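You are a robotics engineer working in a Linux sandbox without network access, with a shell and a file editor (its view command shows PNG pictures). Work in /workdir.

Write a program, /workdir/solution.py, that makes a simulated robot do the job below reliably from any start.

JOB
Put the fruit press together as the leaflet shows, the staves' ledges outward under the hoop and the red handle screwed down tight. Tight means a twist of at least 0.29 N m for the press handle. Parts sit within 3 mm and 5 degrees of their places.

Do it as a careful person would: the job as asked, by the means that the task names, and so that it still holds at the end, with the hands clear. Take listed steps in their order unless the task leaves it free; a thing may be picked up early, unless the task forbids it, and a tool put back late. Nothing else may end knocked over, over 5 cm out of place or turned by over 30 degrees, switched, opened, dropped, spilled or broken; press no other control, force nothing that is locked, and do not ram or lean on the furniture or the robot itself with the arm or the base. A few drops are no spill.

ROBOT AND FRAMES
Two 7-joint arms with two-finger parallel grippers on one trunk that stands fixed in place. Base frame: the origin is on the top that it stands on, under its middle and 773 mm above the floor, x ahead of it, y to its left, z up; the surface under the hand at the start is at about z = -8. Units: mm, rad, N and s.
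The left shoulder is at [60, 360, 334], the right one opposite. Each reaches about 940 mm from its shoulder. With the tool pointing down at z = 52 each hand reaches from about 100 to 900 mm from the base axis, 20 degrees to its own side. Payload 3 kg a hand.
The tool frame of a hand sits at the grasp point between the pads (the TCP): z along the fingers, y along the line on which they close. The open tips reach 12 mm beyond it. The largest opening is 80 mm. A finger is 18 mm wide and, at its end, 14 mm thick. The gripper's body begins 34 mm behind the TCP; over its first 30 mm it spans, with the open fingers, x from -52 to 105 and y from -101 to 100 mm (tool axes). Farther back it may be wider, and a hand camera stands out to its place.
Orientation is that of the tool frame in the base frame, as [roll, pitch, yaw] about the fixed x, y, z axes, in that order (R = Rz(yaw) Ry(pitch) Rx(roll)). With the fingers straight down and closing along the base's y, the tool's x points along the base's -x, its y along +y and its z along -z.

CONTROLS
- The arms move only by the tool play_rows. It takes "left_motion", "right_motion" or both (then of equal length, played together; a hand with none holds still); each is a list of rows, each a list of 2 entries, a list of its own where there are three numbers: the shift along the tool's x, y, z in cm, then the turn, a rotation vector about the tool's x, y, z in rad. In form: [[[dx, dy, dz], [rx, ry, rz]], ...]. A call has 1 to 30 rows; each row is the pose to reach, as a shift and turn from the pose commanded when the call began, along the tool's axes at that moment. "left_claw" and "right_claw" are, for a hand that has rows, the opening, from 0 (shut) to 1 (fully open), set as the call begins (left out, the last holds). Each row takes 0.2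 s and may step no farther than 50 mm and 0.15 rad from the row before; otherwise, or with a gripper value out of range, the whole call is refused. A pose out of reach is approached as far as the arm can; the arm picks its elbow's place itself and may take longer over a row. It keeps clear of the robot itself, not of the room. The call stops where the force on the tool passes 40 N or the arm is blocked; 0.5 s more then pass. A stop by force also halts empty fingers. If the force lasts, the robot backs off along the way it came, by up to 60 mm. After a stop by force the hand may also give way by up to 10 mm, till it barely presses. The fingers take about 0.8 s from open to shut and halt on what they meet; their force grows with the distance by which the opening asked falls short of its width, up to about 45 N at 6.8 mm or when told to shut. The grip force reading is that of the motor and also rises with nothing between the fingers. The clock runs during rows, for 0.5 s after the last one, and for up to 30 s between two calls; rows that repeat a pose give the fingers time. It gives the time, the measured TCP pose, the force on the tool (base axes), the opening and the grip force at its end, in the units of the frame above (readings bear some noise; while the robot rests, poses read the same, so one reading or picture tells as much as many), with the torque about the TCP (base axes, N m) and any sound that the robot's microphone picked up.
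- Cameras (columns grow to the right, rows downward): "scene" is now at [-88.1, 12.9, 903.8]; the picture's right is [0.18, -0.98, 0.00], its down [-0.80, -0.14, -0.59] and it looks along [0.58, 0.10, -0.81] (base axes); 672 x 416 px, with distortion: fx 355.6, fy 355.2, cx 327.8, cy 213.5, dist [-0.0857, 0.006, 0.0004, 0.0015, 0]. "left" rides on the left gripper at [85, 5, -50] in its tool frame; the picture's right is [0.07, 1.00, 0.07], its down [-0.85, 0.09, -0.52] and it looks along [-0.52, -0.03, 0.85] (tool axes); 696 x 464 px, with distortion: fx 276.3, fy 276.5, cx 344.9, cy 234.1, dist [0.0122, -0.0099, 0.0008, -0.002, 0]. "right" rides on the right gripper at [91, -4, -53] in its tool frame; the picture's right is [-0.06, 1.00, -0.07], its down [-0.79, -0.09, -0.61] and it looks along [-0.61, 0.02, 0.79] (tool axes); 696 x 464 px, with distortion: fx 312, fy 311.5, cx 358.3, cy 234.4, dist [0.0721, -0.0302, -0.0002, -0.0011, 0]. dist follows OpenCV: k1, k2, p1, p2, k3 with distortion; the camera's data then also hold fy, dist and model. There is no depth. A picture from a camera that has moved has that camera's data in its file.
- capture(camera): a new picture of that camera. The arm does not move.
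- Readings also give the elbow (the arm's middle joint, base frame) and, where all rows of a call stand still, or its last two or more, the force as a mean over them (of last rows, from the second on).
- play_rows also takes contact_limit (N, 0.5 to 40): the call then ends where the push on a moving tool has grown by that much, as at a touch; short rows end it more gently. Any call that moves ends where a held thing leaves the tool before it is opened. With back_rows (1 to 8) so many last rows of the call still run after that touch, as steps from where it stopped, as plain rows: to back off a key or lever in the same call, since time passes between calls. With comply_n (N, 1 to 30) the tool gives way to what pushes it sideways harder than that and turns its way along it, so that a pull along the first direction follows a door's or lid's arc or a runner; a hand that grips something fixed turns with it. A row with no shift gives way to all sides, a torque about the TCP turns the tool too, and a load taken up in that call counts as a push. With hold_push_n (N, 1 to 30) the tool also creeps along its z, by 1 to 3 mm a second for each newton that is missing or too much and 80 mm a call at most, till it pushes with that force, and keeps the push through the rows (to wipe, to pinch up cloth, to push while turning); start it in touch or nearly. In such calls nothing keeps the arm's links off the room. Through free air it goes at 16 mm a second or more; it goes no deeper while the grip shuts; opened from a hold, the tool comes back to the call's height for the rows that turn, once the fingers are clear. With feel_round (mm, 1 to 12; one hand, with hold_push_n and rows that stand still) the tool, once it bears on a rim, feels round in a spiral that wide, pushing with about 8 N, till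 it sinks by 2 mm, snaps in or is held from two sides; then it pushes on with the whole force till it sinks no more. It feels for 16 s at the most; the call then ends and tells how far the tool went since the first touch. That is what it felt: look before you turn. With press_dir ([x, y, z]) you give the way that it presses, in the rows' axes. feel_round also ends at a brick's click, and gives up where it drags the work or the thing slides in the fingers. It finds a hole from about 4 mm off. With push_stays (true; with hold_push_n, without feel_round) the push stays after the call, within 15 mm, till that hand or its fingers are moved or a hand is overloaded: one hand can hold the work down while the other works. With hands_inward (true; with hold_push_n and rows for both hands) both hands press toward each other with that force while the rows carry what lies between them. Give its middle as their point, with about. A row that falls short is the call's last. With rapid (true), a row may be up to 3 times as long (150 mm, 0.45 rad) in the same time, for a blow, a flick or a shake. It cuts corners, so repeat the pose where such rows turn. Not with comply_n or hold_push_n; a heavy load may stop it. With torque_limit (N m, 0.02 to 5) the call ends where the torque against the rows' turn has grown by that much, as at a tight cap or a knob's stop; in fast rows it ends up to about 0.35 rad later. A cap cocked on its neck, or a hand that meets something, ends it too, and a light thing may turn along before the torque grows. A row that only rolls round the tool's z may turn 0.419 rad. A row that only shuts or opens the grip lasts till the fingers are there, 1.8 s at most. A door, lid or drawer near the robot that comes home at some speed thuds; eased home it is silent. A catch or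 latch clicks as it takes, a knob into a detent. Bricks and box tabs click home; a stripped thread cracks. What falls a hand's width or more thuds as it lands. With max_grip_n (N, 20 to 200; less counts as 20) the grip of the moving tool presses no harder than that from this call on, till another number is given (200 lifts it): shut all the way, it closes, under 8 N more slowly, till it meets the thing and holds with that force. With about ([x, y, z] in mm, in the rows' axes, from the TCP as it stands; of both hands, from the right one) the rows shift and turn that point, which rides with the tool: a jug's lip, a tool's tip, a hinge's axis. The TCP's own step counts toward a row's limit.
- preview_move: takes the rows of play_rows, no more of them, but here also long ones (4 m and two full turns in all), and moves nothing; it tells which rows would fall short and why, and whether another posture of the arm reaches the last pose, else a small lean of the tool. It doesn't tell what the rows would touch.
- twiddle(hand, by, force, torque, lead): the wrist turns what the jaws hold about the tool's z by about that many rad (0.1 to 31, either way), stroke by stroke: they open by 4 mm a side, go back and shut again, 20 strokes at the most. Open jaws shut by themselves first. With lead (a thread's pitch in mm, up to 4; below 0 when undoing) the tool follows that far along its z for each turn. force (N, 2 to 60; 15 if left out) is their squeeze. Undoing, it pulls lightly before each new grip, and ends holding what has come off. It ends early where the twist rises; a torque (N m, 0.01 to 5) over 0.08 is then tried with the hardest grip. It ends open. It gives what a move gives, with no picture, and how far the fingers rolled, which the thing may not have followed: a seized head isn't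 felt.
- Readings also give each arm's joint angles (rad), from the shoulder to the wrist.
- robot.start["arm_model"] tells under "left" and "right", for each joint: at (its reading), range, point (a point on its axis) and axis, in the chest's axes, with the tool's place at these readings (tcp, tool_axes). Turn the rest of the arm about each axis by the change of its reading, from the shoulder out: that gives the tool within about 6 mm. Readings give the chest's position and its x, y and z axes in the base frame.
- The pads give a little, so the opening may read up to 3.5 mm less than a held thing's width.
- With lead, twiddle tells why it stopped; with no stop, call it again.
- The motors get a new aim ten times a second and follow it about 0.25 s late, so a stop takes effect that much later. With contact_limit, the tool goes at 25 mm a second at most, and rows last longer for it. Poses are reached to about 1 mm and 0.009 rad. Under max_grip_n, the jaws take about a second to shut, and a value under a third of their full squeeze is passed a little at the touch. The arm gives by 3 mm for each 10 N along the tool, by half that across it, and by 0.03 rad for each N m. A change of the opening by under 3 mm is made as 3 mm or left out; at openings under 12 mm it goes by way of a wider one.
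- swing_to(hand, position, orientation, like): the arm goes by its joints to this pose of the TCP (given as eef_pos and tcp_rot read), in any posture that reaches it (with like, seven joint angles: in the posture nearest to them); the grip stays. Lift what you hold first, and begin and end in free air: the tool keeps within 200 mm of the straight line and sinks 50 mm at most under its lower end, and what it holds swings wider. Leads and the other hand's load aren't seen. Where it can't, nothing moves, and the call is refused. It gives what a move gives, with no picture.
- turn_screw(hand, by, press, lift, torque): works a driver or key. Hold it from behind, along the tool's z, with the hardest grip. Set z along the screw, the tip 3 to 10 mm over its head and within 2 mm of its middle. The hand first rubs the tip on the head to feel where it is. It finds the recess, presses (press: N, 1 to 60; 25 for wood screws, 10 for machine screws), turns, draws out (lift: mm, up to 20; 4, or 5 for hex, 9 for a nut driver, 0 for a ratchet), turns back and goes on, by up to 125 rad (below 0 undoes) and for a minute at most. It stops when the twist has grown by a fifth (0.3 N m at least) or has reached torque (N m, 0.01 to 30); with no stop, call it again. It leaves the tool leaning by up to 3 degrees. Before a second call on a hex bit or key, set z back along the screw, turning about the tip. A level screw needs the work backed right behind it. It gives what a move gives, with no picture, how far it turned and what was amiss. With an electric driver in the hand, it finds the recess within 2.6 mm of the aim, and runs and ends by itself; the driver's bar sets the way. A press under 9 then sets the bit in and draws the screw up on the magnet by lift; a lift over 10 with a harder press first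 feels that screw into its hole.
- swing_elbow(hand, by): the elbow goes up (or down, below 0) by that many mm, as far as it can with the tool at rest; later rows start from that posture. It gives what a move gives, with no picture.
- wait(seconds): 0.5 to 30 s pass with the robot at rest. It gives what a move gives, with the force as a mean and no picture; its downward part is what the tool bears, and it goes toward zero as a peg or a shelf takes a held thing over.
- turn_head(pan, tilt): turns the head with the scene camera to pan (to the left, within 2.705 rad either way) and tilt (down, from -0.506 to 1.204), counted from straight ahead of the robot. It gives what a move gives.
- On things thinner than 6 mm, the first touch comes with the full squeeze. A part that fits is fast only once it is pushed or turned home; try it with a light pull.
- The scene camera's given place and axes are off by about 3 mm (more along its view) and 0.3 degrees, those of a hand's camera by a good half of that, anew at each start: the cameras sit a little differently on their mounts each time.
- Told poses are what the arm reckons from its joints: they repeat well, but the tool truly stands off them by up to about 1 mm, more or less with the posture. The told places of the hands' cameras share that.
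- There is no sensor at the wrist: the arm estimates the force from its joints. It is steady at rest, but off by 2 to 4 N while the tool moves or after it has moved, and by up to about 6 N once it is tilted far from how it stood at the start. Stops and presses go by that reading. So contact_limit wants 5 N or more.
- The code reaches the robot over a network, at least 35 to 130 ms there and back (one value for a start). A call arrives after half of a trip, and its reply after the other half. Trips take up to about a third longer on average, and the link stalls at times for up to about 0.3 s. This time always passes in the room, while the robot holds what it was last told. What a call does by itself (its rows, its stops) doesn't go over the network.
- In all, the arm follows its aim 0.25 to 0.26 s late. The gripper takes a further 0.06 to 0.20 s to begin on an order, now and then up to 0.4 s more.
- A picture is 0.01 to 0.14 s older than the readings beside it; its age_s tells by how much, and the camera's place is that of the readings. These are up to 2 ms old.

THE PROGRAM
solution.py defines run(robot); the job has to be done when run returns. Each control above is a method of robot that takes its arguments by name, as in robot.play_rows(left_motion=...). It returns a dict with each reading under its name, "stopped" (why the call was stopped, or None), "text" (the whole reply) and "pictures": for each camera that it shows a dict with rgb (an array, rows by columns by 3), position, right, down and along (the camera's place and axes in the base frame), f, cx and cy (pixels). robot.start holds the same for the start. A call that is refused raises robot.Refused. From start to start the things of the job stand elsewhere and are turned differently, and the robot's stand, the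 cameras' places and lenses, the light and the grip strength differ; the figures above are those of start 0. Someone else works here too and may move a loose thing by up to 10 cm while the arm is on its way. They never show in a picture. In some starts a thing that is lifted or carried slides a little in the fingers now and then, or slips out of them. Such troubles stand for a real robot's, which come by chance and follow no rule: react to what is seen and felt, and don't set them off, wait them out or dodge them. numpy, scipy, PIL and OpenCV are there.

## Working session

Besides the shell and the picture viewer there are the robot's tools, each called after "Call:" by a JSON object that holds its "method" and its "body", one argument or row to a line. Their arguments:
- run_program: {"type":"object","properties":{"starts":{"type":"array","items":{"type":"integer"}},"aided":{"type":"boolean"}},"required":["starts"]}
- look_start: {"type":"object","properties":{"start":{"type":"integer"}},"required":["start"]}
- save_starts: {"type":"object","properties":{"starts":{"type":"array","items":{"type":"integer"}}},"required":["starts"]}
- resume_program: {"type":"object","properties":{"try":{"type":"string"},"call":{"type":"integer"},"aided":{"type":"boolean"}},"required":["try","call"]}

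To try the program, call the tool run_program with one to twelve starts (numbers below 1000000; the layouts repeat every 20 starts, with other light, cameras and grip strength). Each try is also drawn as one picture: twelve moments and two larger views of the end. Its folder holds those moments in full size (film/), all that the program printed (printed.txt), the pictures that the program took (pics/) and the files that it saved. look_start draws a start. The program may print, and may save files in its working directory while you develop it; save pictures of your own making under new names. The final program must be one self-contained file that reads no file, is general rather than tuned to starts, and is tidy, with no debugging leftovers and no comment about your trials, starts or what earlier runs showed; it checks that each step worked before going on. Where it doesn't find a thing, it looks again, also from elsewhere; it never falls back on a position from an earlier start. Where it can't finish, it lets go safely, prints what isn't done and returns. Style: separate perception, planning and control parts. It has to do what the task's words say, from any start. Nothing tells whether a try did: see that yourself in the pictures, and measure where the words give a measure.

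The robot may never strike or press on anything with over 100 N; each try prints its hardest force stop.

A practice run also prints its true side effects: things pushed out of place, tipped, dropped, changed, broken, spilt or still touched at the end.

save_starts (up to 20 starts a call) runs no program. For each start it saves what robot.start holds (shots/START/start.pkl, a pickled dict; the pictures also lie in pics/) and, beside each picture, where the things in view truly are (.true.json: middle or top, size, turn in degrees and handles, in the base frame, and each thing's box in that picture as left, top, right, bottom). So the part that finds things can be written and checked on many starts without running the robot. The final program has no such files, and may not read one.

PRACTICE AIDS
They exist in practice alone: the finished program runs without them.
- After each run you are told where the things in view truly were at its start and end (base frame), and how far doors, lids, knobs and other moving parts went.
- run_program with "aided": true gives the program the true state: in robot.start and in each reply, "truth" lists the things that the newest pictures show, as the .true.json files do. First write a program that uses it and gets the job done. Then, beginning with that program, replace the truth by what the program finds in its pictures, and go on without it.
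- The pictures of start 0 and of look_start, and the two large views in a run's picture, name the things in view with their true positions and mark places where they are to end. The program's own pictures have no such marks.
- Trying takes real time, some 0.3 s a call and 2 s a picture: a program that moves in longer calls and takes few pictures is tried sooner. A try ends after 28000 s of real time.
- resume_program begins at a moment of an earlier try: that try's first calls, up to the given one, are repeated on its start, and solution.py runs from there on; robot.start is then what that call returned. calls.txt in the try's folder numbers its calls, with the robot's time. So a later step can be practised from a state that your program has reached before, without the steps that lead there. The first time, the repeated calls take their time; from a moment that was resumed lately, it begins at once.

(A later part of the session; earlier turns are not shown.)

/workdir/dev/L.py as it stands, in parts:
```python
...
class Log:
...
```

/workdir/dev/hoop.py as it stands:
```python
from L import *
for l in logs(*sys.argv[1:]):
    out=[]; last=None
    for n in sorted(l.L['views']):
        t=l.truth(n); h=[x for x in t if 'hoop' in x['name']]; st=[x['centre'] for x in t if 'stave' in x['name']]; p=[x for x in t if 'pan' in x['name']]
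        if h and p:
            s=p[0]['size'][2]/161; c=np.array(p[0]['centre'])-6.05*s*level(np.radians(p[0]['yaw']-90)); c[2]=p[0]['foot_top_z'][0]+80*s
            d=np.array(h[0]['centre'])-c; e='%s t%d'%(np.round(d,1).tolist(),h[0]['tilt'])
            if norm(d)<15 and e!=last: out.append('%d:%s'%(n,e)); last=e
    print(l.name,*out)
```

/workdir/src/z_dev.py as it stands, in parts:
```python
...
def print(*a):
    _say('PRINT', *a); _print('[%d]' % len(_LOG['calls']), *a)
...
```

Call:
{"method": "run_program", "body": {
  "starts": [40,42,44,45,47,48],
  "aided": true
}}

```text
start 40: the program ran to its end; ended at 1178 s after 638 calls; force stops 0; side effects: none; picture: runs/027_start40/film.png
truly, at the start (base frame, mm): fruit press pan middle [571.0, 49.0, 67.0], turned 111.0 degrees; press drain plate middle [552.0, 426.0, 28.0], turned -160.0 degrees; press stave middle [409.0, -303.0, 41.0], turned 84.0 degrees; press stave middle [400.0, -226.0, 41.0], turned 93.0 degrees; press stave middle [399.0, -159.0, 41.0], turned 81.0 degrees; press stave middle [476.0, -318.0, 41.0], turned 88.0 degrees; press stave middle [512.0, -237.0, 41.0], turned 86.0 degrees; press stave middle [468.0, -152.0, 41.0], turned 107.0 degrees; press stave middle [556.0, -312.0, 41.0], turned 102.0 degrees; press stave middle [586.0, -241.0, 41.0], turned 92.0 degrees; press stave middle [551.0, -155.0, 41.0], turned 95.0 degrees; press stave middle [661.0, -226.0, 41.0], turned 101.0 degrees; press hoop middle [376.0, 426.0, 6.0], turned -153.0 degrees; pressing plate middle [527.0, 292.0, 13.0], turned 2.0 degrees; round press block middle [666.0, 306.0, 6.0], turned -122.0 degrees; round press block middle [537.0, 525.0, 3.0], turned -147.0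 degrees
truly, at the end (base frame, mm): fruit press pan middle [571.0, 49.0, 67.0], turned 111.0 degrees; press drain plate middle [566.0, 47.0, 33.0], turned -160.0 degrees; press stave middle [605.0, 79.0, 46.0], turned 128.0 degrees; press stave middle [548.0, 94.0, 46.0], turned -159.0 degrees; press stave middle [579.0, 96.0, 46.0], turned 164.0 degrees; press stave middle [608.0, 19.0, 46.0], turned 57.0 degrees; press stave middle [583.0, 0.0, 46.0], turned 21.0 degrees; press stave middle [617.0, 49.0, 46.0], turned 93.0 degrees; press stave middle [526.0, 15.0, 46.0], turned -51.0 degrees; press stave middle [515.0, 45.0, 46.0], turned -87.0 degrees; press stave middle [552.0, -2.0, 46.0], turned -16.0 degrees; press stave middle [523.0, 75.0, 46.0], turned -123.0 degrees; press hoop middle [565.0, 48.0, 66.0], turned -69.0 degrees; pressing plate middle [565.0, 46.0, 75.0], turned 4.0 degrees; round press block middle [566.0, 46.0, 96.0], turned -119.0 degrees; round press block middle [566.0, 46.0, 109.0], turned -143.0 degrees
[140] stave: it slipped out of the fingers
[258] stave: it slipped out of the fingers
[282] stave: the right arm does not reach that far
[283] stave: the right arm does not reach that far
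[284] stave: the right arm does not reach that far
[285] stave: the right arm does not reach that far
[286] stave: the right arm does not reach that far
[287] stave: the right arm does not reach that far
[288] stave: the right arm does not reach that far
[338] stave: it slipped out of the fingers
twist [0.69, 0.74]
[633] The press is together and its handle is tight.
last step 16 calls 638 real 1439

start 42: the program ran to its end; ended at 1324 s after 668 calls; force stops 0; side effects: none; picture: runs/027_start42/film.png
truly, at the start (base frame, mm): fruit press pan middle [471.0, -31.0, 74.0], turned 104.0 degrees; press drain plate middle [534.0, 299.0, 36.0], turned -123.0 degrees; press stave middle [327.0, -411.0, 48.0], turned 89.0 degrees; press stave middle [341.0, -338.0, 48.0], turned 103.0 degrees; press stave middle [367.0, -246.0, 48.0], turned 84.0 degrees; press stave middle [444.0, -403.0, 48.0], turned 104.0 degrees; press stave middle [434.0, -334.0, 48.0], turned 84.0 degrees; press stave middle [459.0, -248.0, 48.0], turned 81.0 degrees; press stave middle [480.0, -426.0, 48.0], turned 73.0 degrees; press stave middle [486.0, -340.0, 48.0], turned 73.0 degrees; press stave middle [517.0, -263.0, 48.0], turned 84.0 degrees; press stave middle [558.0, -349.0, 48.0], turned 68.0 degrees; press hoop middle [387.0, 367.0, 12.0], turned 89.0 degrees; pressing plate middle [500.0, 207.0, 21.0], turned -131.0 degrees; round press block middle [637.0, 141.0, 13.0], turned -153.0 degrees; round press block middle [657.0, 225.0, 13.0], turned 62.0 degrees
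truly, at the end (base frame, mm): fruit press pan middle [471.0, -32.0, 74.0], turned 101.0 degrees; press drain plate middle [465.0, -33.0, 40.0], turned -122.0 degrees; press stave middle [511.0, -8.0, 53.0], turned 119.0 degrees; press stave middle [516.0, -39.0, 53.0], turned 83.0 degrees; press stave middle [503.0, -68.0, 53.0], turned 47.0 degrees; press stave middle [444.0, -79.0, 53.0], turned -25.0 degrees; press stave middle [475.0, -84.0, 53.0], turned 11.0 degrees; press stave middle [487.0, 13.0, 53.0], turned 155.0 degrees; press stave middle [456.0, 16.0, 53.0], turned -169.0 degrees; press stave middle [415.0, -26.0, 53.0], turned -98.0 degrees; press stave middle [428.0, 2.0, 53.0], turned -134.0 degrees; press stave middle [421.0, -58.0, 53.0], turned -61.0 degrees; press hoop middle [466.0, -34.0, 74.0], turned 100.0 degrees; pressing plate middle [466.0, -33.0, 83.0], turned -130.0 degrees; round press block middle [465.0, -33.0, 117.0], turned -153.0 degrees; round press block middle [466.0, -33.0, 104.0], turned 62.0 degrees
[70] stave: it slipped out of the fingers
[132] stave: it slipped out of the fingers
[293] stave: it is not where it was
twist [0.72, 0.83]
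[664] The press is together and its handle is tight.
last step 16 calls 668 real 1692

start 44: the program ran to its end; ended at 618 s after 297 calls; force stops 0; side effects: press stave is still touched; picture: runs/027_start44/film.png
truly, at the start (base frame, mm): fruit press pan middle [585.0, -59.0, 70.0], turned 81.0 degrees; press drain plate middle [631.0, 362.0, 31.0], turned -135.0 degrees; press stave middle [424.0, -409.0, 44.0], turned 98.0 degrees; press stave middle [421.0, -313.0, 44.0], turned 76.0 degrees; press stave middle [456.0, -243.0, 44.0], turned 85.0 degrees; press stave middle [499.0, -400.0, 44.0], turned 94.0 degrees; press stave middle [502.0, -349.0, 44.0], turned 101.0 degrees; press stave middle [554.0, -241.0, 44.0], turned 65.0 degrees; press stave middle [568.0, -407.0, 44.0], turned 75.0 degrees; press stave middle [581.0, -342.0, 44.0], turned 93.0 degrees; press stave middle [624.0, -253.0, 44.0], turned 81.0 degrees; press stave middle [662.0, -324.0, 44.0], turned 81.0 degrees; press hoop middle [468.0, 391.0, 5.0], turned -169.0 degrees; pressing plate middle [612.0, 188.0, 15.0], turned 50.0 degrees; round press block middle [719.0, 190.0, 8.0], turned -77.0 degrees; round press block middle [722.0, 301.0, 8.0], turned 144.0 degrees
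truly, at the end (base frame, mm): fruit press pan middle [644.0, -59.0, 70.0], turned 81.0 degrees; press drain plate middle [639.0, -58.0, 35.0], turned -132.0 degrees; press stave middle [424.0, -409.0, 44.0], turned 98.0 degrees; press stave middle [421.0, -313.0, 44.0], turned 76.0 degrees; press stave middle [456.0, -243.0, 44.0], turned 85.0 degrees; press stave middle [470.0, -509.0, 288.0], turned 0.0 degrees; press stave middle [637.0, -184.0, 36.0], turned 0.0 degrees; press stave middle [654.0, -105.0, 29.0], turned -55.0 degrees; press stave middle [602.0, -94.0, 49.0], turned -45.0 degrees; press stave middle [588.0, -66.0, 49.0], turned -81.0 degrees; press stave middle [593.0, -34.0, 49.0], turned -117.0 degrees; press stave middle [615.0, -12.0, 49.0], turned -153.0 degrees; press hoop middle [468.0, 391.0, 6.0], turned -169.0 degrees; pressing plate middle [612.0, 188.0, 15.0], turned 50.0 degrees; round press block middle [719.0, 190.0, 8.0], turned -77.0 degrees; round press block middle [722.0, 301.0, 8.0], turned 144.0 degrees
[156] stave: it slipped out of the fingers
[171] stave: the right arm does not reach that far
[173] stave: the right arm does not reach that far
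[175] stave: the right arm does not reach that far
[177] stave: the right arm does not reach that far
[192] stave: the right hand does not get to its goal
[237] stave: the right hand does not get to its goal
[282] stave: the right hand does not get to its goal
[284] stave: something is in the hand's way
[286] stave: something is in the hand's way
[288] stave: something is in the hand's way
[290] stave: something is in the hand's way
[290] Stopped: the stave failed 12 times. Not done: stave, stave, stave, stave, stave, stave, hoop, pressing plate, block, block, washer, handle
last step 5 calls 297 real 660

start 45: the program ran to its end; ended at 1153 s after 597 calls; force stops 0; side effects: none; picture: runs/027_start45/film.png
truly, at the start (base frame, mm): fruit press pan middle [523.0, 70.0, 70.0], turned 105.0 degrees; press drain plate middle [496.0, 453.0, 29.0], turned -22.0 degrees; press stave middle [407.0, -341.0, 43.0], turned 103.0 degrees; press stave middle [394.0, -249.0, 43.0], turned 98.0 degrees; press stave middle [432.0, -151.0, 43.0], turned 80.0 degrees; press stave middle [483.0, -333.0, 43.0], turned 95.0 degrees; press stave middle [476.0, -254.0, 43.0], turned 103.0 degrees; press stave middle [478.0, -158.0, 43.0], turned 94.0 degrees; press stave middle [557.0, -317.0, 43.0], turned 101.0 degrees; press stave middle [559.0, -233.0, 43.0], turned 86.0 degrees; press stave middle [553.0, -164.0, 43.0], turned 77.0 degrees; press stave middle [635.0, -226.0, 43.0], turned 96.0 degrees; press hoop middle [383.0, 383.0, 5.0], turned -69.0 degrees; pressing plate middle [497.0, 307.0, 13.0], turned 70.0 degrees; round press block middle [598.0, 286.0, 5.0], turned -121.0 degrees; round press block middle [593.0, 357.0, 5.0],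 turned 53.0 degrees
truly, at the end (base frame, mm): fruit press pan middle [523.0, 70.0, 70.0], turned 105.0 degrees; press drain plate middle [517.0, 68.0, 34.0], turned -18.0 degrees; press stave middle [563.0, 98.0, 48.0], turned 123.0 degrees; press stave middle [537.0, 119.0, 48.0], turned 159.0 degrees; press stave middle [571.0, 65.0, 48.0], turned 86.0 degrees; press stave middle [497.0, 18.0, 48.0], turned -21.0 degrees; press stave middle [559.0, 34.0, 48.0], turned 51.0 degrees; press stave middle [531.0, 17.0, 48.0], turned 15.0 degrees; press stave middle [471.0, 39.0, 48.0], turned -57.0 degrees; press stave middle [463.0, 71.0, 48.0], turned -93.0 degrees; press stave middle [503.0, 121.0, 48.0], turned -165.0 degrees; press stave middle [475.0, 102.0, 48.0], turned -129.0 degrees; press hoop middle [517.0, 69.0, 70.0], turned -76.0 degrees; pressing plate middle [518.0, 68.0, 79.0], turned 74.0 degrees; round press block middle [517.0, 68.0, 101.0], turned -132.0 degrees; round press block middle [518.0, 69.0, 115.0], turned 57.0 degrees
[105] stave: it slipped out of the fingers
[129] stave: it slipped out of the fingers
twist [0.73, 0.93]
[593] The press is together and its handle is tight.
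last step 16 calls 597 real 1375

start 47: the program ran to its end; ended at 1557 s after 715 calls; force stops 0; side effects: press handle on the floor; picture: runs/027_start47/film.png
truly, at the start (base frame, mm): fruit press pan middle [506.0, 39.0, 67.0], turned 98.0 degrees; press drain plate middle [691.0, 427.0, 26.0], turned -170.0 degrees; press stave middle [448.0, -340.0, 41.0], turned 90.0 degrees; press stave middle [414.0, -263.0, 41.0], turned 88.0 degrees; press stave middle [405.0, -186.0, 41.0], turned 74.0 degrees; press stave middle [487.0, -332.0, 41.0], turned 80.0 degrees; press stave middle [488.0, -261.0, 41.0], turned 95.0 degrees; press stave middle [487.0, -182.0, 41.0], turned 109.0 degrees; press stave middle [582.0, -340.0, 41.0], turned 91.0 degrees; press stave middle [595.0, -246.0, 41.0], turned 92.0 degrees; press stave middle [579.0, -182.0, 41.0], turned 91.0 degrees; press stave middle [672.0, -245.0, 41.0], turned 97.0 degrees; press hoop middle [404.0, 389.0, 6.0], turned 153.0 degrees; pressing plate middle [540.0, 266.0, 14.0], turned -115.0 degrees; round press block middle [592.0, 400.0, 6.0], turned 49.0 degrees; round press block middle [633.0, 347.0, 6.0], turned 122.0 degrees
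truly, at the end (base frame, mm): fruit press pan middle [506.0, 38.0, 67.0], turned 98.0 degrees; press drain plate middle [501.0, 38.0, 33.0], turned -148.0 degrees; press stave middle [508.0, -10.0, 46.0], turned 8.0 degrees; press stave middle [536.0, 1.0, 46.0], turned 43.0 degrees; press stave middle [551.0, 29.0, 46.0], turned 80.0 degrees; press stave middle [477.0, -7.0, 46.0], turned -28.0 degrees; press stave middle [546.0, 60.0, 46.0], turned 116.0 degrees; press stave middle [525.0, 83.0, 46.0], turned 152.0 degrees; press stave middle [451.0, 46.0, 46.0], turned -100.0 degrees; press stave middle [494.0, 88.0, 46.0], turned -171.0 degrees; press stave middle [455.0, 16.0, 46.0], turned -64.0 degrees; press stave middle [466.0, 74.0, 46.0], turned -136.0 degrees; press hoop middle [501.0, 39.0, 67.0], turned -82.0 degrees; pressing plate middle [500.0, 39.0, 75.0], turned -116.0 degrees; round press block middle [500.0, 38.0, 109.0], turned 53.0 degrees; round press block middle [500.0, 38.0, 96.0], turned 160.0 degrees
[63] stave: it is not where it was
[74] stave: it slipped out of the fingers
[99] stave: it slipped out of the fingers
[180] stave: it slipped out of the fingers
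[204] stave: it slipped out of the fingers
[518] handle: it slipped out of the fingers
[711] Stopped: the handle is not to be found. Not done: handle
last step 16 calls 715 real 1583

start 48: the program ran to its end; ended at 5048 s after 3256 calls; force stops 0; side effects: none; picture: runs/027_start48/film.png
truly, at the start (base frame, mm): fruit press pan middle [511.0, -53.0, 71.0], turned 96.0 degrees; press drain plate middle [580.0, 367.0, 33.0], turned 103.0 degrees; press stave middle [366.0, -403.0, 46.0], turned 67.0 degrees; press stave middle [390.0, -326.0, 46.0], turned 85.0 degrees; press stave middle [376.0, -234.0, 46.0], turned 68.0 degrees; press stave middle [457.0, -412.0, 46.0], turned 85.0 degrees; press stave middle [465.0, -333.0, 46.0], turned 85.0 degrees; press stave middle [472.0, -254.0, 46.0], turned 85.0 degrees; press stave middle [511.0, -408.0, 46.0], turned 65.0 degrees; press stave middle [559.0, -328.0, 46.0], turned 98.0 degrees; press stave middle [530.0, -258.0, 46.0], turned 85.0 degrees; press stave middle [587.0, -341.0, 46.0], turned 89.0 degrees; press hoop middle [396.0, 316.0, 10.0], turned -173.0 degrees; pressing plate middle [569.0, 167.0, 18.0], turned -9.0 degrees; round press block middle [712.0, 167.0, 10.0], turned -99.0 degrees; round press block middle [686.0, 245.0, 10.0], turned 157.0 degrees
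truly, at the end (base frame, mm): fruit press pan middle [514.0, -55.0, 71.0], turned 95.0 degrees; press drain plate middle [509.0, -56.0, 37.0], turned 94.0 degrees; press stave middle [503.0, -6.0, 50.0], turned -175.0 degrees; press stave middle [555.0, -36.0, 50.0], turned 113.0 degrees; press stave middle [534.0, -12.0, 50.0], turned 149.0 degrees; press stave middle [558.0, -67.0, 50.0], turned 77.0 degrees; press stave middle [542.0, -94.0, 50.0], turned 42.0 degrees; press stave middle [513.0, -107.0, 50.0], turned 6.0 degrees; press stave middle [482.0, -100.0, 50.0], turned -30.0 degrees; press stave middle [459.0, -45.0, 50.0], turned -103.0 degrees; press stave middle [461.0, -77.0, 50.0], turned -66.0 degrees; press stave middle [475.0, -19.0, 50.0], turned -139.0 degrees; press hoop middle [508.0, -56.0, 71.0], turned -84.0 degrees; pressing plate middle [509.0, -56.0, 80.0], turned 72.0 degrees; round press block middle [509.0, -56.0, 100.0], turned 8.0 degrees; round press block middle [509.0, -56.0, 113.0], turned -112.0 degrees
[70] stave: it slipped out of the fingers
[421] handle: it slipped out of the fingers
[444] handle: it slipped out of the fingers
[768] handle: it does not get tight
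[1065] handle: it does not get tight
[1323] handle: it does not get tight
[1588] handle: it does not get tight
[1846] handle: it does not get tight
[2145] handle: it does not get tight
[2445] handle: it does not get tight
[2702] handle: it does not get tight
[2962] handle: it does not get tight
[3250] handle: it does not get tight
[3250] Stopped: the handle failed 12 times. Not done: handle
last step 16 calls 3256 real 19445
```

```bash
cd /workdir/dev; python3 hoop.py 027 | cut -c1-200; ./lg 027_48 416 500 170 | grep -v " [lr] [12] t=\|capture\|track_pan" | sed 's/ q \[.*//' | head -60
```

```text
027_40 405:[-2.7, 1.0, 6.5] t7 427:[-0.7, 1.0, -0.5] t0
027_42 425:[1.5, -2.6, -0.0] t1 444:[0.5, -2.6, -0.0] t1 479:[0.5, -1.6, -0.0] t0 658:[0.6, -0.9, -0.0] t0
027_44
027_45 372:[-3.2, 3.6, 7.5] t9 393:[0.8, 2.6, 0.5] t1 409:[-0.2, 0.6, 0.5] t0
027_47 378:[0.6, 1.8, 7.5] t6 399:[0.6, 1.8, 0.5] t1 415:[-0.4, 1.8, 0.5] t1 435:[0.6, 1.8, 0.5] t1 446:[-0.4, 0.8, 1.5] t2 459:[-0.4, 1.8, 0.5] t1 507:[0.6, 1.8, 0.5] t1
027_48 301:[-2.4, 2.6, 3.5] t6 323:[-0.4, 0.6, 1.5] t1 339:[0.6, 0.6, 0.5] t0 359:[0.6, 0.6, 0.5] t1 395:[-0.4, 0.6, 0.5] t1 563:[-0.4, 1.6, 0.5] t1 638:[-0.4, 0.6, 0.5] t0 688:[-0.4, 1.6, 0.5] t0 698
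[417] l 8 {act_limit: 7} t=722 [713.1 365.1 17.0] [-3.14 -0.002 1.105] F [0.2 0.0 2.0] Tz 0.01 w 40.5 0.1
[418] l 1 {left_claw: 0.0} t=723 [713.1 365.0 16.9] [-3.14 -0.002 1.105] F [0.3 -0.1 2.0] Tz 0.01 w 25.3 38.4
[419] l 11 t=726 [661.2 260.5 181.2] [3.14 -0.004 0.977] F [-0.1 0.7 -2.2] Tz 0.03 w 25.3 37.9
[419] INJECT handle [661.2 260.5 181.2]
[420] l 1 {left_claw: 0.38} t=727 [661.3 260.5 181.1] [-3.141 0.001 0.976] F [0.0 0.8 -0.8] Tz 0.03 w 30.2 0.0
[421] l 1 {left_claw: 0.0} t=728 [661.3 260.5 181.0] [-3.141 0.001 0.976] F [0.0 0.9 -0.8] Tz 0.03 w 0.0 27.7
[421] PRINT handle: it slipped out of the fingers
[422] l 1 {left_claw: 0.07} t=729 [661.3 260.6 181.0] [-3.141 0.001 0.976] F [0.0 0.9 -0.8] Tz 0.04 w 6.1 0.0
[424] l 20 {left_claw: 1.0} t=735 [642.4 220.5 232.2] [-3.136 -0.016 -2.883] F [1.1 0.3 -1.4] Tz 0.0 w 79.6 0.0
[425] l 7 {left_claw: 1.0} t=737 [636.3 207.7 245.5] [-3.138 -0.025 -2.083] F [-0.1 0.3 -0.7] Tz -0.07 w 79.6 0.1
[428] l 13 {left_claw: 1.0} t=742 [603.5 270.2 245.6] [-3.142 -0.025 2.9] F [-0.8 0.4 -1.0] Tz -0.18 w 79.6 0.1
[431] l 14 {left_claw: 1.0} t=746 [661.5 318.8 245.5] [3.141 -0.024 1.501] F [0.1 -0.5 -0.1] Tz 0.15 w 79.6 0.1
[434] l 14 {left_claw: 1.0} t=751 [718.5 270.5 245.8] [-3.138 -0.03 0.103] F [-0.2 0.5 -1.0] Tz 0.29 w 79.6 0.1
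[436] fit fit_lying handle 0.73 [661.61 261.07 4.62] moved [ 0.11 -0.18 -0.61] tilt 0.0 yaw 75.3
[436] fit fit_lying handle 0.73 [661.66 261.18 4.62] moved [-1.22 -0.06 -0.29] tilt 0.5 yaw 75.3
[436] fit fit_lying handle 0.73 [661.6 261.07 4.63] moved [ 0.1 -0.19 -2.48] tilt 0.0 yaw 75.3
[436] fit fit_lying handle 0.73 [661.66 261.18 4.63] moved [-0.23 0.02 -2.48] tilt 0.5 yaw 75.3
[436] fit fit_lying handle 0.73 [661.6 261.07 4.62] moved [ 0.18 -0.28 -2.48] tilt 0.0 yaw 75.3
[436] fit fit_lying handle 0.73 [661.67 261.18 4.64] moved [-1.09 -0.36 -2.5 ] tilt 0.6 yaw 75.3
[437] l 10 {left_claw: 0.52} t=768 [661.9 260.8 190.8] [3.136 -0.002 0.972] F [0.6 -0.3 -0.2] Tz 0.18 w 41.6 0.1
[438] l 16 {act_limit: 9} t=775 [661.9 261.4 45.7] [3.138 -0.002 0.97] F [-0.4 -0.5 -1.2] Tz 0.1 w 41.6 0.0
[440] fit fit_lying handle 0.72 [661.38 261.16 3.62] moved [0.45 0.16 0.16] tilt 0.0 yaw 75.7
[440] fit fit_lying handle 0.73 [661.51 260.94 3.53] moved [-0.12 -0.65 -0.27] tilt 1.1 yaw 75.8
[440] fit look_closely handle 0.73 [661.63 261.25 4.19] moved [0.25 0.09 0.57] tilt 0.0 yaw 75.4
[440] GRIP left handle purpose 0 cost -1.2 w 25.4 open 41.4 depth 15.2 at [ 0. -0. 14.53] lean 0.00
[442] l 8 {act_limit: 7} t=779 [662.0 260.9 17.8] [3.138 -0.002 0.97] F [0.5 -0.1 0.1] Tz 0.17 w 41.6 0.1
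[443] l 1 {left_claw: 0.0} t=780 [661.9 261.0 17.6] [3.138 -0.002 0.97] F [0.3 0.0 0.0] Tz 0.17 w 25.3 38.1
[444] l 17 t=784 [568.8 70.7 181.1] [3.138 -0.011 0.752] F [0.0 0.4 0.1] Tz 0.19 w 0.0 27.8
[444] PRINT handle: it slipped out of the fingers
[445] l 1 {left_claw: 0.07} t=784 [569.0 70.1 181.0] [3.138 -0.011 0.752] F [-0.1 0.3 -0.1] Tz 0.14 w 6.1 0.0
[447] l 20 {left_claw: 1.0} t=790 [551.5 33.8 229.4] [-3.141 -0.021 -3.14] F [0.9 0.4 0.1] Tz -0.01 w 79.4 0.0
[448] l 9 {left_claw: 1.0} t=793 [543.5 17.6 245.7] [3.14 -0.026 -2.08] F [0.3 0.3 -0.4] Tz 0.0 w 79.4 0.2
[451] l 13 {left_claw: 1.0} t=797 [511.2 80.8 246.5] [3.14 -0.03 2.901] F [1.1 0.1 -0.1] Tz 0.12 w 79.4 0.0
[454] l 14 {left_claw: 1.0} t=802 [569.6 128.8 245.9] [3.142 -0.029 1.501] F [0.3 -0.6 0.1] Tz -0.01 w 79.4 0.1
[457] l 14 {left_claw: 1.0} t=806 [626.1 80.0 245.5] [-3.136 -0.026 0.101] F [-1.1 0.0 -0.1] Tz 0.0 w 79.4 0.0
[459] fit fit_lying handle 0.43 [569.35 104.27 -0.03] moved [-0.23 -0.59 1.45] tilt 0.0 yaw 50.5
[459] fit fit_lying handle 0.64 [565.96 109.85 1.6 ] moved [-0.47 0.69 1.16] tilt 23.5 yaw 55.4
[460] l 15 {left_claw: 0.52} t=823 [577.3 93.4 201.8] [-2.834 -0.279 1.318] F [0.0 -1.4 0.8] Tz 0.19 w 41.4 0.1
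[461] l 17 {act_limit: 9} t=830 [576.5 94.1 45.2] [-2.834 -0.279 1.318] F [0.1 -1.2 0.1] Tz 0.24 w 41.4 0.0
[463] fit fit_lying handle 0.56 [566.09 111.16 3.1 ] moved [0.6 0.28 0.88] tilt 21.6 yaw 57.7
[463] fit look_closely handle 0.61 [565.55 109.5 1.07] moved [-0.54 -1.66 -2.04] tilt 22.3 yaw 57.7
[463] GRIP left handle purpose 0 cost 1.5 w 25.4 open 41.4 depth 8.6 at [ 0. -0. 21.67] lean 0.39
[465] l 8 {act_limit: 7} t=834 [571.0 103.5 20.1] [-2.836 -0.243 1.344] F [1.9 0.4 2.0] Tz 0.14 w 41.6 1.2
[466] l 1 {left_claw: 0.0} t=836 [570.4 103.5 19.0] [-2.829 -0.241 1.342] F [0.0 0.0 0.4] Tz 0.09 w 25.3 37.7
[467] l 19 t=840 [506.0 -54.9 195.5] [-3.135 -0.002 0.602] F [0.9 -1.0 -1.6] Tz 0.15 w 25.3 38.3
[469] fit fit_held handle 0.41 [505.72 -54.98 166.97] moved [0.19 0.54 0.37] tilt 4.3 yaw 17.1
[469] fit fit_held handle 0.40 [506.62 -54.78 169.78] moved [0.59 0.59 0.51] tilt 7.7 yaw 14.5
[471] l 7 {act_limit: 6} t=844 [506.7 -54.0 147.2] [3.121 0.063 0.6] F [0.0 -0.8 -1.3] Tz 0.15 w 25.3 38.0
[472] l 1 {left_claw: 0.49} t=846 [506.7 -54.0 147.2] [3.121 0.063 0.6] F [0.0 -0.8 -0.5] Tz 0.16 w 39.1 0.1
[474] fit fit_seated handle 0.49 [506.45 -54.62 127.01] moved [0.06 0.13 0.04] tilt 1.5 yaw 3.8
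[474] fit fit_seated handle 0.56 [507.09 -53.28 127.9 ] moved [0.64 0.17 0.67] tilt 3.9 yaw 14.4
[475] l 10 {left_claw: 1.0} t=849 [502.3 -41.9 285.5] [-3.14 0.021 1.501] F [1.1 1.0 -0.7] Tz 0.05 w 80.0 0.0
[478] l 12 {left_claw: 1.0} t=854 [517.1 -47.2 284.8] [-3.138 0.019 0.302] F [0.7 0.0 -2.0] Tz -0.09 w 80.0 0.1
[480] fit fit_seated handle 0.56 [506.2 -54.57 127.15] moved [-0.25 -0.29 1.1 ] tilt 1.8 yaw 14.7
[480] fit fit_seated handle 0.56 [505.59 -54.32 127.48] moved [-0.77 -0.25 0.35] tilt 4.3 yaw 14.5
[481] l 6 {left_claw: 1.0} t=857 [505.7 -55.2 190.5] [3.14 -0.002 0.253] F [1.3 -0.2 0.3] Tz 0.07 w 80.0 0.1
[482] l 4 {act_limit: 9} t=859 [506.2 -55.0 170.2] [3.14 0.0 0.253] F [2.0 -0.7 0.3] Tz 0.17 w 80.0 0.1
[484] l 6 t=861 [506.4 -55.3 145.3] [3.14 0.0 0.253] F [0.9 -0.5 0.3] Tz 0.1 w 80.0 0.1
[485] l 8 t=864 [505.9 -55.4 145.0] [3.14 -0.003 -2.88] F [-0.1 0.2 -1.1] Tz 0.08 w 80.0 0.0
[486] l 1 {left_claw: 0.0} t=865 [506.2 -54.9 145.4] [3.138 -0.003 -2.884] F [0.3 1.0 -0.4] Tz 0.1 w 25.5 38.0
```

```bash
cd /workdir/dev; python3 - <<'E'
from L import *
l=Log('027_48'); print([(f[0],f[1]) for f in l.fits if f[4][0]=='handle' and f[1] in('look_closely','fit_held','fit_seated')][:14])
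E
```

```text
[(415, 'look_closely'), (440, 'look_closely'), (463, 'look_closely'), (469, 'fit_held'), (469, 'fit_held'), (474, 'fit_seated'), (474, 'fit_seated'), (480, 'fit_seated'), (480, 'fit_seated'), (776, 'fit_seated'), (776, 'fit_seated'), (782, 'fit_seated'), (782, 'fit_seated'), (1073, 'fit_seated')]
```

```bash
cd /workdir && wc -l src/*.py && cat dev/build.sh && cat src/a_geometry.py src/b_shapes.py
```

```text
  236 src/a_geometry.py
  142 src/b_shapes.py
  247 src/c_vision.py
  228 src/d_finding.py
  199 src/e_planning.py
  195 src/f_control.py
  527 src/g_job.py
   81 src/z_dev.py
 1855 total
#!/bin/sh
cd /workdir
if [ "$1" = final ]; then cat src/[a-y]_*.py > solution.py; else cat src/[a-z]_*.py > solution.py; fi
python3 -c "import solution" && wc -l solution.py
"""Puts the fruit press together: drain plate, staves, hoop, pressing plate, blocks, washer and handle.

The file has five parts: geometry (frames and the parts' shapes), perception (finding shapes in the
hand cameras' pictures), planning (grasps and free places), control (moving one arm) and the job.
Lengths are in mm, angles in rad, all in the base frame unless a name says otherwise.
"""
import contextlib
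import copy
import functools
import itertools

import cv2
import numpy as np
from scipy.spatial.transform import Rotation

# ======================================================================================================
# Geometry
# ======================================================================================================

X, Y, Z = np.eye(3)


def turn(vector):
    """The rotation matrix (or matrices) of a rotation vector."""
    return Rotation.from_rotvec(vector).as_matrix()


def rotvec(matrix):
    return Rotation.from_matrix(matrix).as_rotvec()


def norm(vector):
    return np.linalg.norm(vector, axis=-1)


def unit(vector):
    return vector / (norm(vector)[..., None] + 1e-9)


def apart(a, b):
    """The distance of two places as seen from above."""
    return norm((a - b)[..., :2])


def heading(vector):
    return np.arctan2(vector[1], vector[0])


def level(angle):
    """The horizontal unit vector (or vectors) with this heading."""
    return np.stack([np.cos(angle), np.sin(angle), 0 * np.cos(angle)], -1)


def wrap(angle):
    return (angle + np.pi) % (2 * np.pi) - np.pi


def angle_between(a, b):
    return np.arctan2(norm(np.cross(a, b)), a @ b)


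def swing(a, b):
    """The smallest rotation that takes direction a to direction b."""
    return turn(unit(np.cross(a, b)) * angle_between(a, b))


class Pose:
    """A rigid placement: origin p and axes R (as columns)."""

    def __init__(self, p=(0, 0, 0), R=None):
        self.p = np.array(p, float)
        self.R = np.eye(3) if R is None else np.array(R, float)
        self.x, self.y, self.z = self.R.T

    def __call__(self, points):
        return np.asarray(points, float) @ self.R.T + self.p

    def __matmul__(self, other):
        return Pose(self(other.p), self.R @ other.R)

    def local(self, points):
        return (points - self.p) @ self.R

    def inverse(self):
        return Pose(-self.p @ self.R, self.R.T)

    def shifted(self, shift):
        return Pose(self.p + shift, self.R)

    def turned(self, rotation, about):
        return Pose(about + rotation @ (self.p - about), rotation @ self.R)


class Shape:
    """The edges by which a thing is seen and the solids (boxes, tubes round z) that it fills."""

    def __init__(self, name, height=0.0, radius=0.0):
        self.name, self.height, self.radius = name, height, radius
        self.edges = np.zeros((0, 3, 3))  # point, tangent, direction of the lighter side (0 if unknown)
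        self.boxes, self.tubes, self.barrels, self.balls = [], [], [], []

    def _add(self, points, tangents, light):
        self.edges = np.concatenate([self.edges, np.stack(np.broadcast_arrays(points, tangents, light), 1)])

    def line(self, a, b, count, light=(0, 0, 0)):
        a, b = np.array(a, float), np.array(b, float)
        self._add(a + (b - a) * np.linspace(0, 1, count + 2)[1:-1, None], unit(b - a), np.array(light, float))

    def circle(self, radius, z, count, light=0, centre=(0, 0, 0)):
        """A level circle; light is +1 where it is lighter outside and -1 where it is lighter inside."""
        out = level((np.arange(count) + 0.5) * 2 * np.pi / count)
        self._add(out * radius + z * Z + centre, np.cross(Z, out), out * light)

    def box(self, low, high, spacing=None):
        """A solid box, with edge points about that far apart."""
        low, high = np.minimum(low, high).astype(float), np.maximum(low, high).astype(float)
        self.boxes.append((low, high))
        corners = [np.array(c) for c in itertools.product(*zip(low, high))]
        for a, b in itertools.combinations(corners, 2):
            if spacing and np.count_nonzero(a - b) == 1:
                self.line(a, b, max(1, int(norm(b - a) / spacing)))

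    def tube(self, inner, outer, bottom, top, count=0):
        """A solid tube, with so many edge points on each outer rim."""
        self.tubes.append((inner, outer, bottom, top))
        if count:
            self.circle(outer, top, count)
        if count and top - bottom > 5:
            self.circle(outer, bottom, count)
            self.barrels.append((outer, bottom, top))

    def ball(self, centre, radius):
        self.balls.append((centre, radius))
        self.box(centre - 0.6 * radius, centre + 0.6 * radius)

    def edges_from(self, eye):
        """The fixed edges, and the outlines of balls and barrels as this eye has them."""
        edges = [self.edges]
        for centre, radius in self.balls:
            sight = unit(eye - centre)
            out = level(np.arange(16) * np.pi / 8) @ swing(Z, sight).T
            edges.append(np.stack([centre + radius * out, np.cross(sight, out), 0 * out], 1))
        for radius, bottom, top in self.barrels:
            if norm(eye[:2]) > 1.3 * radius:
                heights = np.linspace(bottom, top, int((top - bottom) / 4.3) + 2)[1:-1, None] * Z
                for side in (-1, 1):
                    out = level(heading(eye) + side * np.arccos(radius / norm(eye[:2])))
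                    edges.append(np.stack(np.broadcast_arrays(out * radius + heights, Z, 0 * Z), 1))
        return np.concatenate(edges)

    def edges_seen(self, eye):
        edges = self.edges_from(eye)
        return edges[~self.hides(edges[:, 0], eye, -0.1)]

    def hides(self, points, eye, margin):
        """Which of the points the solids, grown by the margin, hide from the eye."""
        ray = eye - points
        ray[np.abs(ray) < 1e-9] = 1e-9
        hidden = np.zeros(len(points), bool)
        for low, high in self.boxes:
            a, b = (low - margin - points) / ray, (high + margin - points) / ray
            hidden |= np.maximum(np.minimum(a, b).max(1), 0) < np.minimum(np.maximum(a, b).min(1), 1)
        nearest = -(points * ray)[:, :2].sum(1) / (ray * ray)[:, :2].sum(1)
        for inner, outer, bottom, top in self.tubes:
            ends = (np.array([[bottom - margin], [top + margin]]) - points[:, 2]) / ray[:, 2]
            a, b = np.clip(np.sort(ends, 0), 0, 1)
            at_a, at_b, least = (norm((points + t[:, None] * ray)[:, :2]) for t in (a, b, np.clip(nearest, a, b)))
            hidden |= (a < b) & (least < outer + margin) & (np.maximum(at_a, at_b) > inner - margin)
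        return hidden

    def cloud(self):
        """Points a few mm apart all over the solids."""
        def ticks(a, b):
            return np.linspace(a, b, int((b - a) / 7) + 2)
        points = [list(itertools.product(*map(ticks, low, high))) for low, high in self.boxes]
        for inner, outer, bottom, top in self.tubes:
            points += [r * level(ticks(0, 2 * np.pi * r) / r) + z * Z
                       for r in ticks(max(inner, 1), outer) for z in ticks(bottom, top)]
        return np.concatenate(points)

    def distance(self, points):
        """How far each point is from the solids; below 0 inside them."""
        gaps = [np.maximum(low - points, points - high) for low, high in self.boxes]
        polar = np.c_[norm(points[:, :2]), points[:, 2]]
        gaps += [np.maximum((inner, bottom) - polar, polar - (outer, top)) for inner, outer, bottom, top in self.tubes]
        return np.min([norm(np.maximum(gap, 0)) + np.minimum(gap.max(1), 0) for gap in gaps], 0)


class Thing:
    """A shape at a pose and a scale. Its score tells how well the pictures bore it out, from 0 to 1."""

    def __init__(self, shape, pose, scale=1.0, score=0.0):
        self.shape, self.pose, self.scale, self.score = shape, pose, scale, score

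    def at(self, pose):
        return Thing(self.shape, pose, self.scale, self.score)

    def world(self, points):
        return self.pose(np.asarray(points, float) * self.scale)

    def local(self, points):
        return self.pose.local(points) / self.scale

    def distance(self, points):
        return self.shape.distance(self.local(points)) * self.scale

    def rider(self, shape, seat):
        """A thing of that shape at a seat that is given in this thing's frame."""
        return Thing(shape, Pose(self.world(seat.p), self.pose.R @ seat.R), self.scale)

    @property
    def middle(self):
        return self.world(self.shape.height / 2 * Z)

    @property
    def centred(self):
        return Pose(self.middle, self.pose.R)

    @property
    def top(self):
        return self.world(self.shape.height * Z)

    @property
    def tilt(self):
        return angle_between(self.pose.z, Z)

    @property
    def cloud(self):
        return self.world(self.shape.cloud)

    @property
    def lowest(self):
        return self.cloud[:, 2].min()


# The parts at scale 1, each with z up from its underside. The pan's x points to the spout, a stave's x
# to its ledge, the hoop's x to a lug and the handle's x along a wing.
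FLOOR, RING_TOP, SPINDLE_TOP = 13.0, 30.0, 161.0
SLOTS, SLOT_RADIUS = 10, 52.0
LEDGE_TOP = 60.0
MAT_REACHES, MAT_RIM = np.array([162, 132, 162, 132]), 7.3
THREAD_PITCH = 1.5


def slot_frame(index):
    """Where a stave stands in the pan, counted to the left from the spout."""
    axes = turn((index + 0.5) * 2 * np.pi / SLOTS * Z)
    return Pose(SLOT_RADIUS * axes[:, 0] + FLOOR * Z, axes)


def pan_shape():
    pan = Shape("pan", SPINDLE_TOP, 100.0)
    for index, side in itertools.product(range(SLOTS), (-1, 1)):
        slot, z = slot_frame(index), RING_TOP - FLOOR
        pan.line(slot([4.82 * side, -13.3, z]), slot([4.82 * side, 13.3, z]), 5, side * slot.x)
        pan.line(slot([-4.82, 13.3 * side, z]), slot([4.82, 13.3 * side, z]), 2, side * slot.y)
    pan.circle(41.9, RING_TOP, 40, 1)
    pan.circle(64.0, RING_TOP, 70, -1)
    pan.circle(83.8, 28, 70, 1)
    pan.circle(87.9, 28, 70)
    for y in (-14.6, -11.3, 11.3, 14.6):
        pan.line((88, y, 23.3), (100, y, 23.3), 4)
        pan.line((100, y, 10.4), (100, y, 23.3), 2)
    pan.line((100, -14, 10.4), (100, 14, 10.4), 6)
    for tube in ((0, 87.9, 0, FLOOR), (41.9, 64, 0, RING_TOP), (83.8, 87.9, 0, 28), (0, 5, 0, SPINDLE_TOP)):
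        pan.tube(*tube)
    return pan


def slat_shape(name):
    """A stave without its ledge."""
    slat = Shape(name, 90.0, 15.0)
    slat.box((-4.4, -12.95, 0), (4.4, 12.95, 85))
    slat.box((-4.4, -11.1, 0), (4.4, 11.1, 90))
    for side in (-1, 1):
        for z in (0, 90):
            slat.line((4.4 * side, -11.1, z), (4.4 * side, 11.1, z), 10)
        for x in (-4.4, 4.4):
            slat.line((x, 12.95 * side, 1), (x, 12.95 * side, 86), 22)
        slat.line((-4.4, 11.1 * side, 90), (4.4, 11.1 * side, 90), 2)
    return slat


def stave_shape():
    stave = slat_shape("stave")
    root, tip, bottom, top = 4.4, 9.6, 52.6, 59.5
    stave.box((0, -7, bottom), (tip, 7, top))
    for side in (-1, 1):
        for x in (root, tip):
            stave.line((x, 7 * side, bottom), (x, 7 * side, top), 1, side * Y)
        for z in (bottom, top):
            stave.line((root, 7 * side, z), (tip, 7 * side, z), 1, side * Y)
    for x in (root, tip):
        stave.line((x, -7, bottom), (x, 7, bottom), 4, -Z)
    stave.line((root, -7, top), (root, 7, top), 4, Z)
    return stave


def round_shape(name, hole, *steps):
    """A part that goes on the spindle: its hole's radius, then radius, bottom and top of each step."""
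    part = Shape(name, steps[-1][2], steps[0][0])
    for radius, bottom, top in steps:
        part.tube(hole, radius, bottom, top, int(16 + radius))
    part.circle(hole, steps[0][1], 16)
    part.circle(hole, part.height, 16)
    return part


def handle_shape():
    handle = round_shape("handle", 5.25, (13.65, 0, 18))
    handle.radius = 32.6
    for side in (-1, 1):
        handle.ball(np.array([24.9 * side, 0, 10.7]), 7.7)
    handle.box((-24.9, -5, 5.7), (24.9, 5, 15.7))
    return handle


def hoop_shape():
    hoop = Shape("hoop", 14.0, 83.8)
    hoop.tube(59.7, 62.4, 0, 14, 70)
    for z in (0, 14):
        hoop.circle(59.7, z, 70)
    for side in (-1, 1):
        hoop.box((61.4 * side, -5.9, 0.6), (83.8 * side, 5.9, 13), 3)
    return hoop


def holder_shape():
    """One of the low frames on the staves' mat."""
    holder = Shape("holder", 12.0, 19.0)
    for side in (-1, 1):
        holder.box((5 * side, -19, 0), (10.1 * side, 19, 12))
        holder.box((-10.1, 13.8 * side, 0), (10.1, 19 * side, 12))
        for x, y, light in ((5, 13.8, side), (10.1, 19, 0)):
            holder.line((x * side, -y, 12), (x * side, y, 12), 9, light * X)
            holder.line((-x, y * side, 12), (x, y * side, 12), 4, light * Y)
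    return holder


def mat_shape(reaches):
    """One of the two boards that the parts are laid out on. It reaches so far along x, y, -x and -y."""
    mat = Shape("mat", 8.0)
    mat.box((*-reaches[2:], 0), (*reaches[:2], mat.height))
    inner = (reaches - MAT_RIM)[:, None] * level(np.arange(4) * np.pi / 2) + mat.height / 2 * Z
    for side in range(4):
        mat.line(inner[side] + inner[side - 1], inner[side] + inner[side - 3], 28, level(side * np.pi / 2))
    return mat


def finger_shape(opening):
    """The two fingers and the palm in the tool frame."""
    fingers = Shape("fingers")
    fingers.box((-24, -101, -100), (24, 101, -34))
    for side in (-1, 1):
        inner = side * opening / 2
        for half_width, thickness, back, front in ((9, 14, -6, 12), (10, 21, -20, -6), (11, 27, -36, -20)):
            fingers.box((-half_width, inner, back), (half_width, inner + side * thickness, front))
    return fingers


def hand_shape(opening):
    """Fingers, palm, connector, camera and wrist in the tool frame."""
    hand = finger_shape(opening)
    hand.box((-52, -18, -100), (0, 18, -42))
    hand.box((0, -30, -100), (108, 30, -42))
    hand.tube(0, 55, -260, -100)
    return hand


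PAN, STAVE, SLAT = pan_shape(), stave_shape(), slat_shape("slat")
HOOP, HANDLE, HOLDER, MAT = hoop_shape(), handle_shape(), holder_shape(), mat_shape(MAT_REACHES)
DRAIN = round_shape("drain plate", 5.65, (40, 0, 4), (10.75, 4, 62))
PLATE = round_shape("pressing plate", 5.6, (45, 2.8, 11.8), (17.8, 11.8, 30))
BLOCK = round_shape("block", 7.4, (24.55, 0, 14))
WASHER = round_shape("washer", 6.7, (14.5, 0, 8))
```

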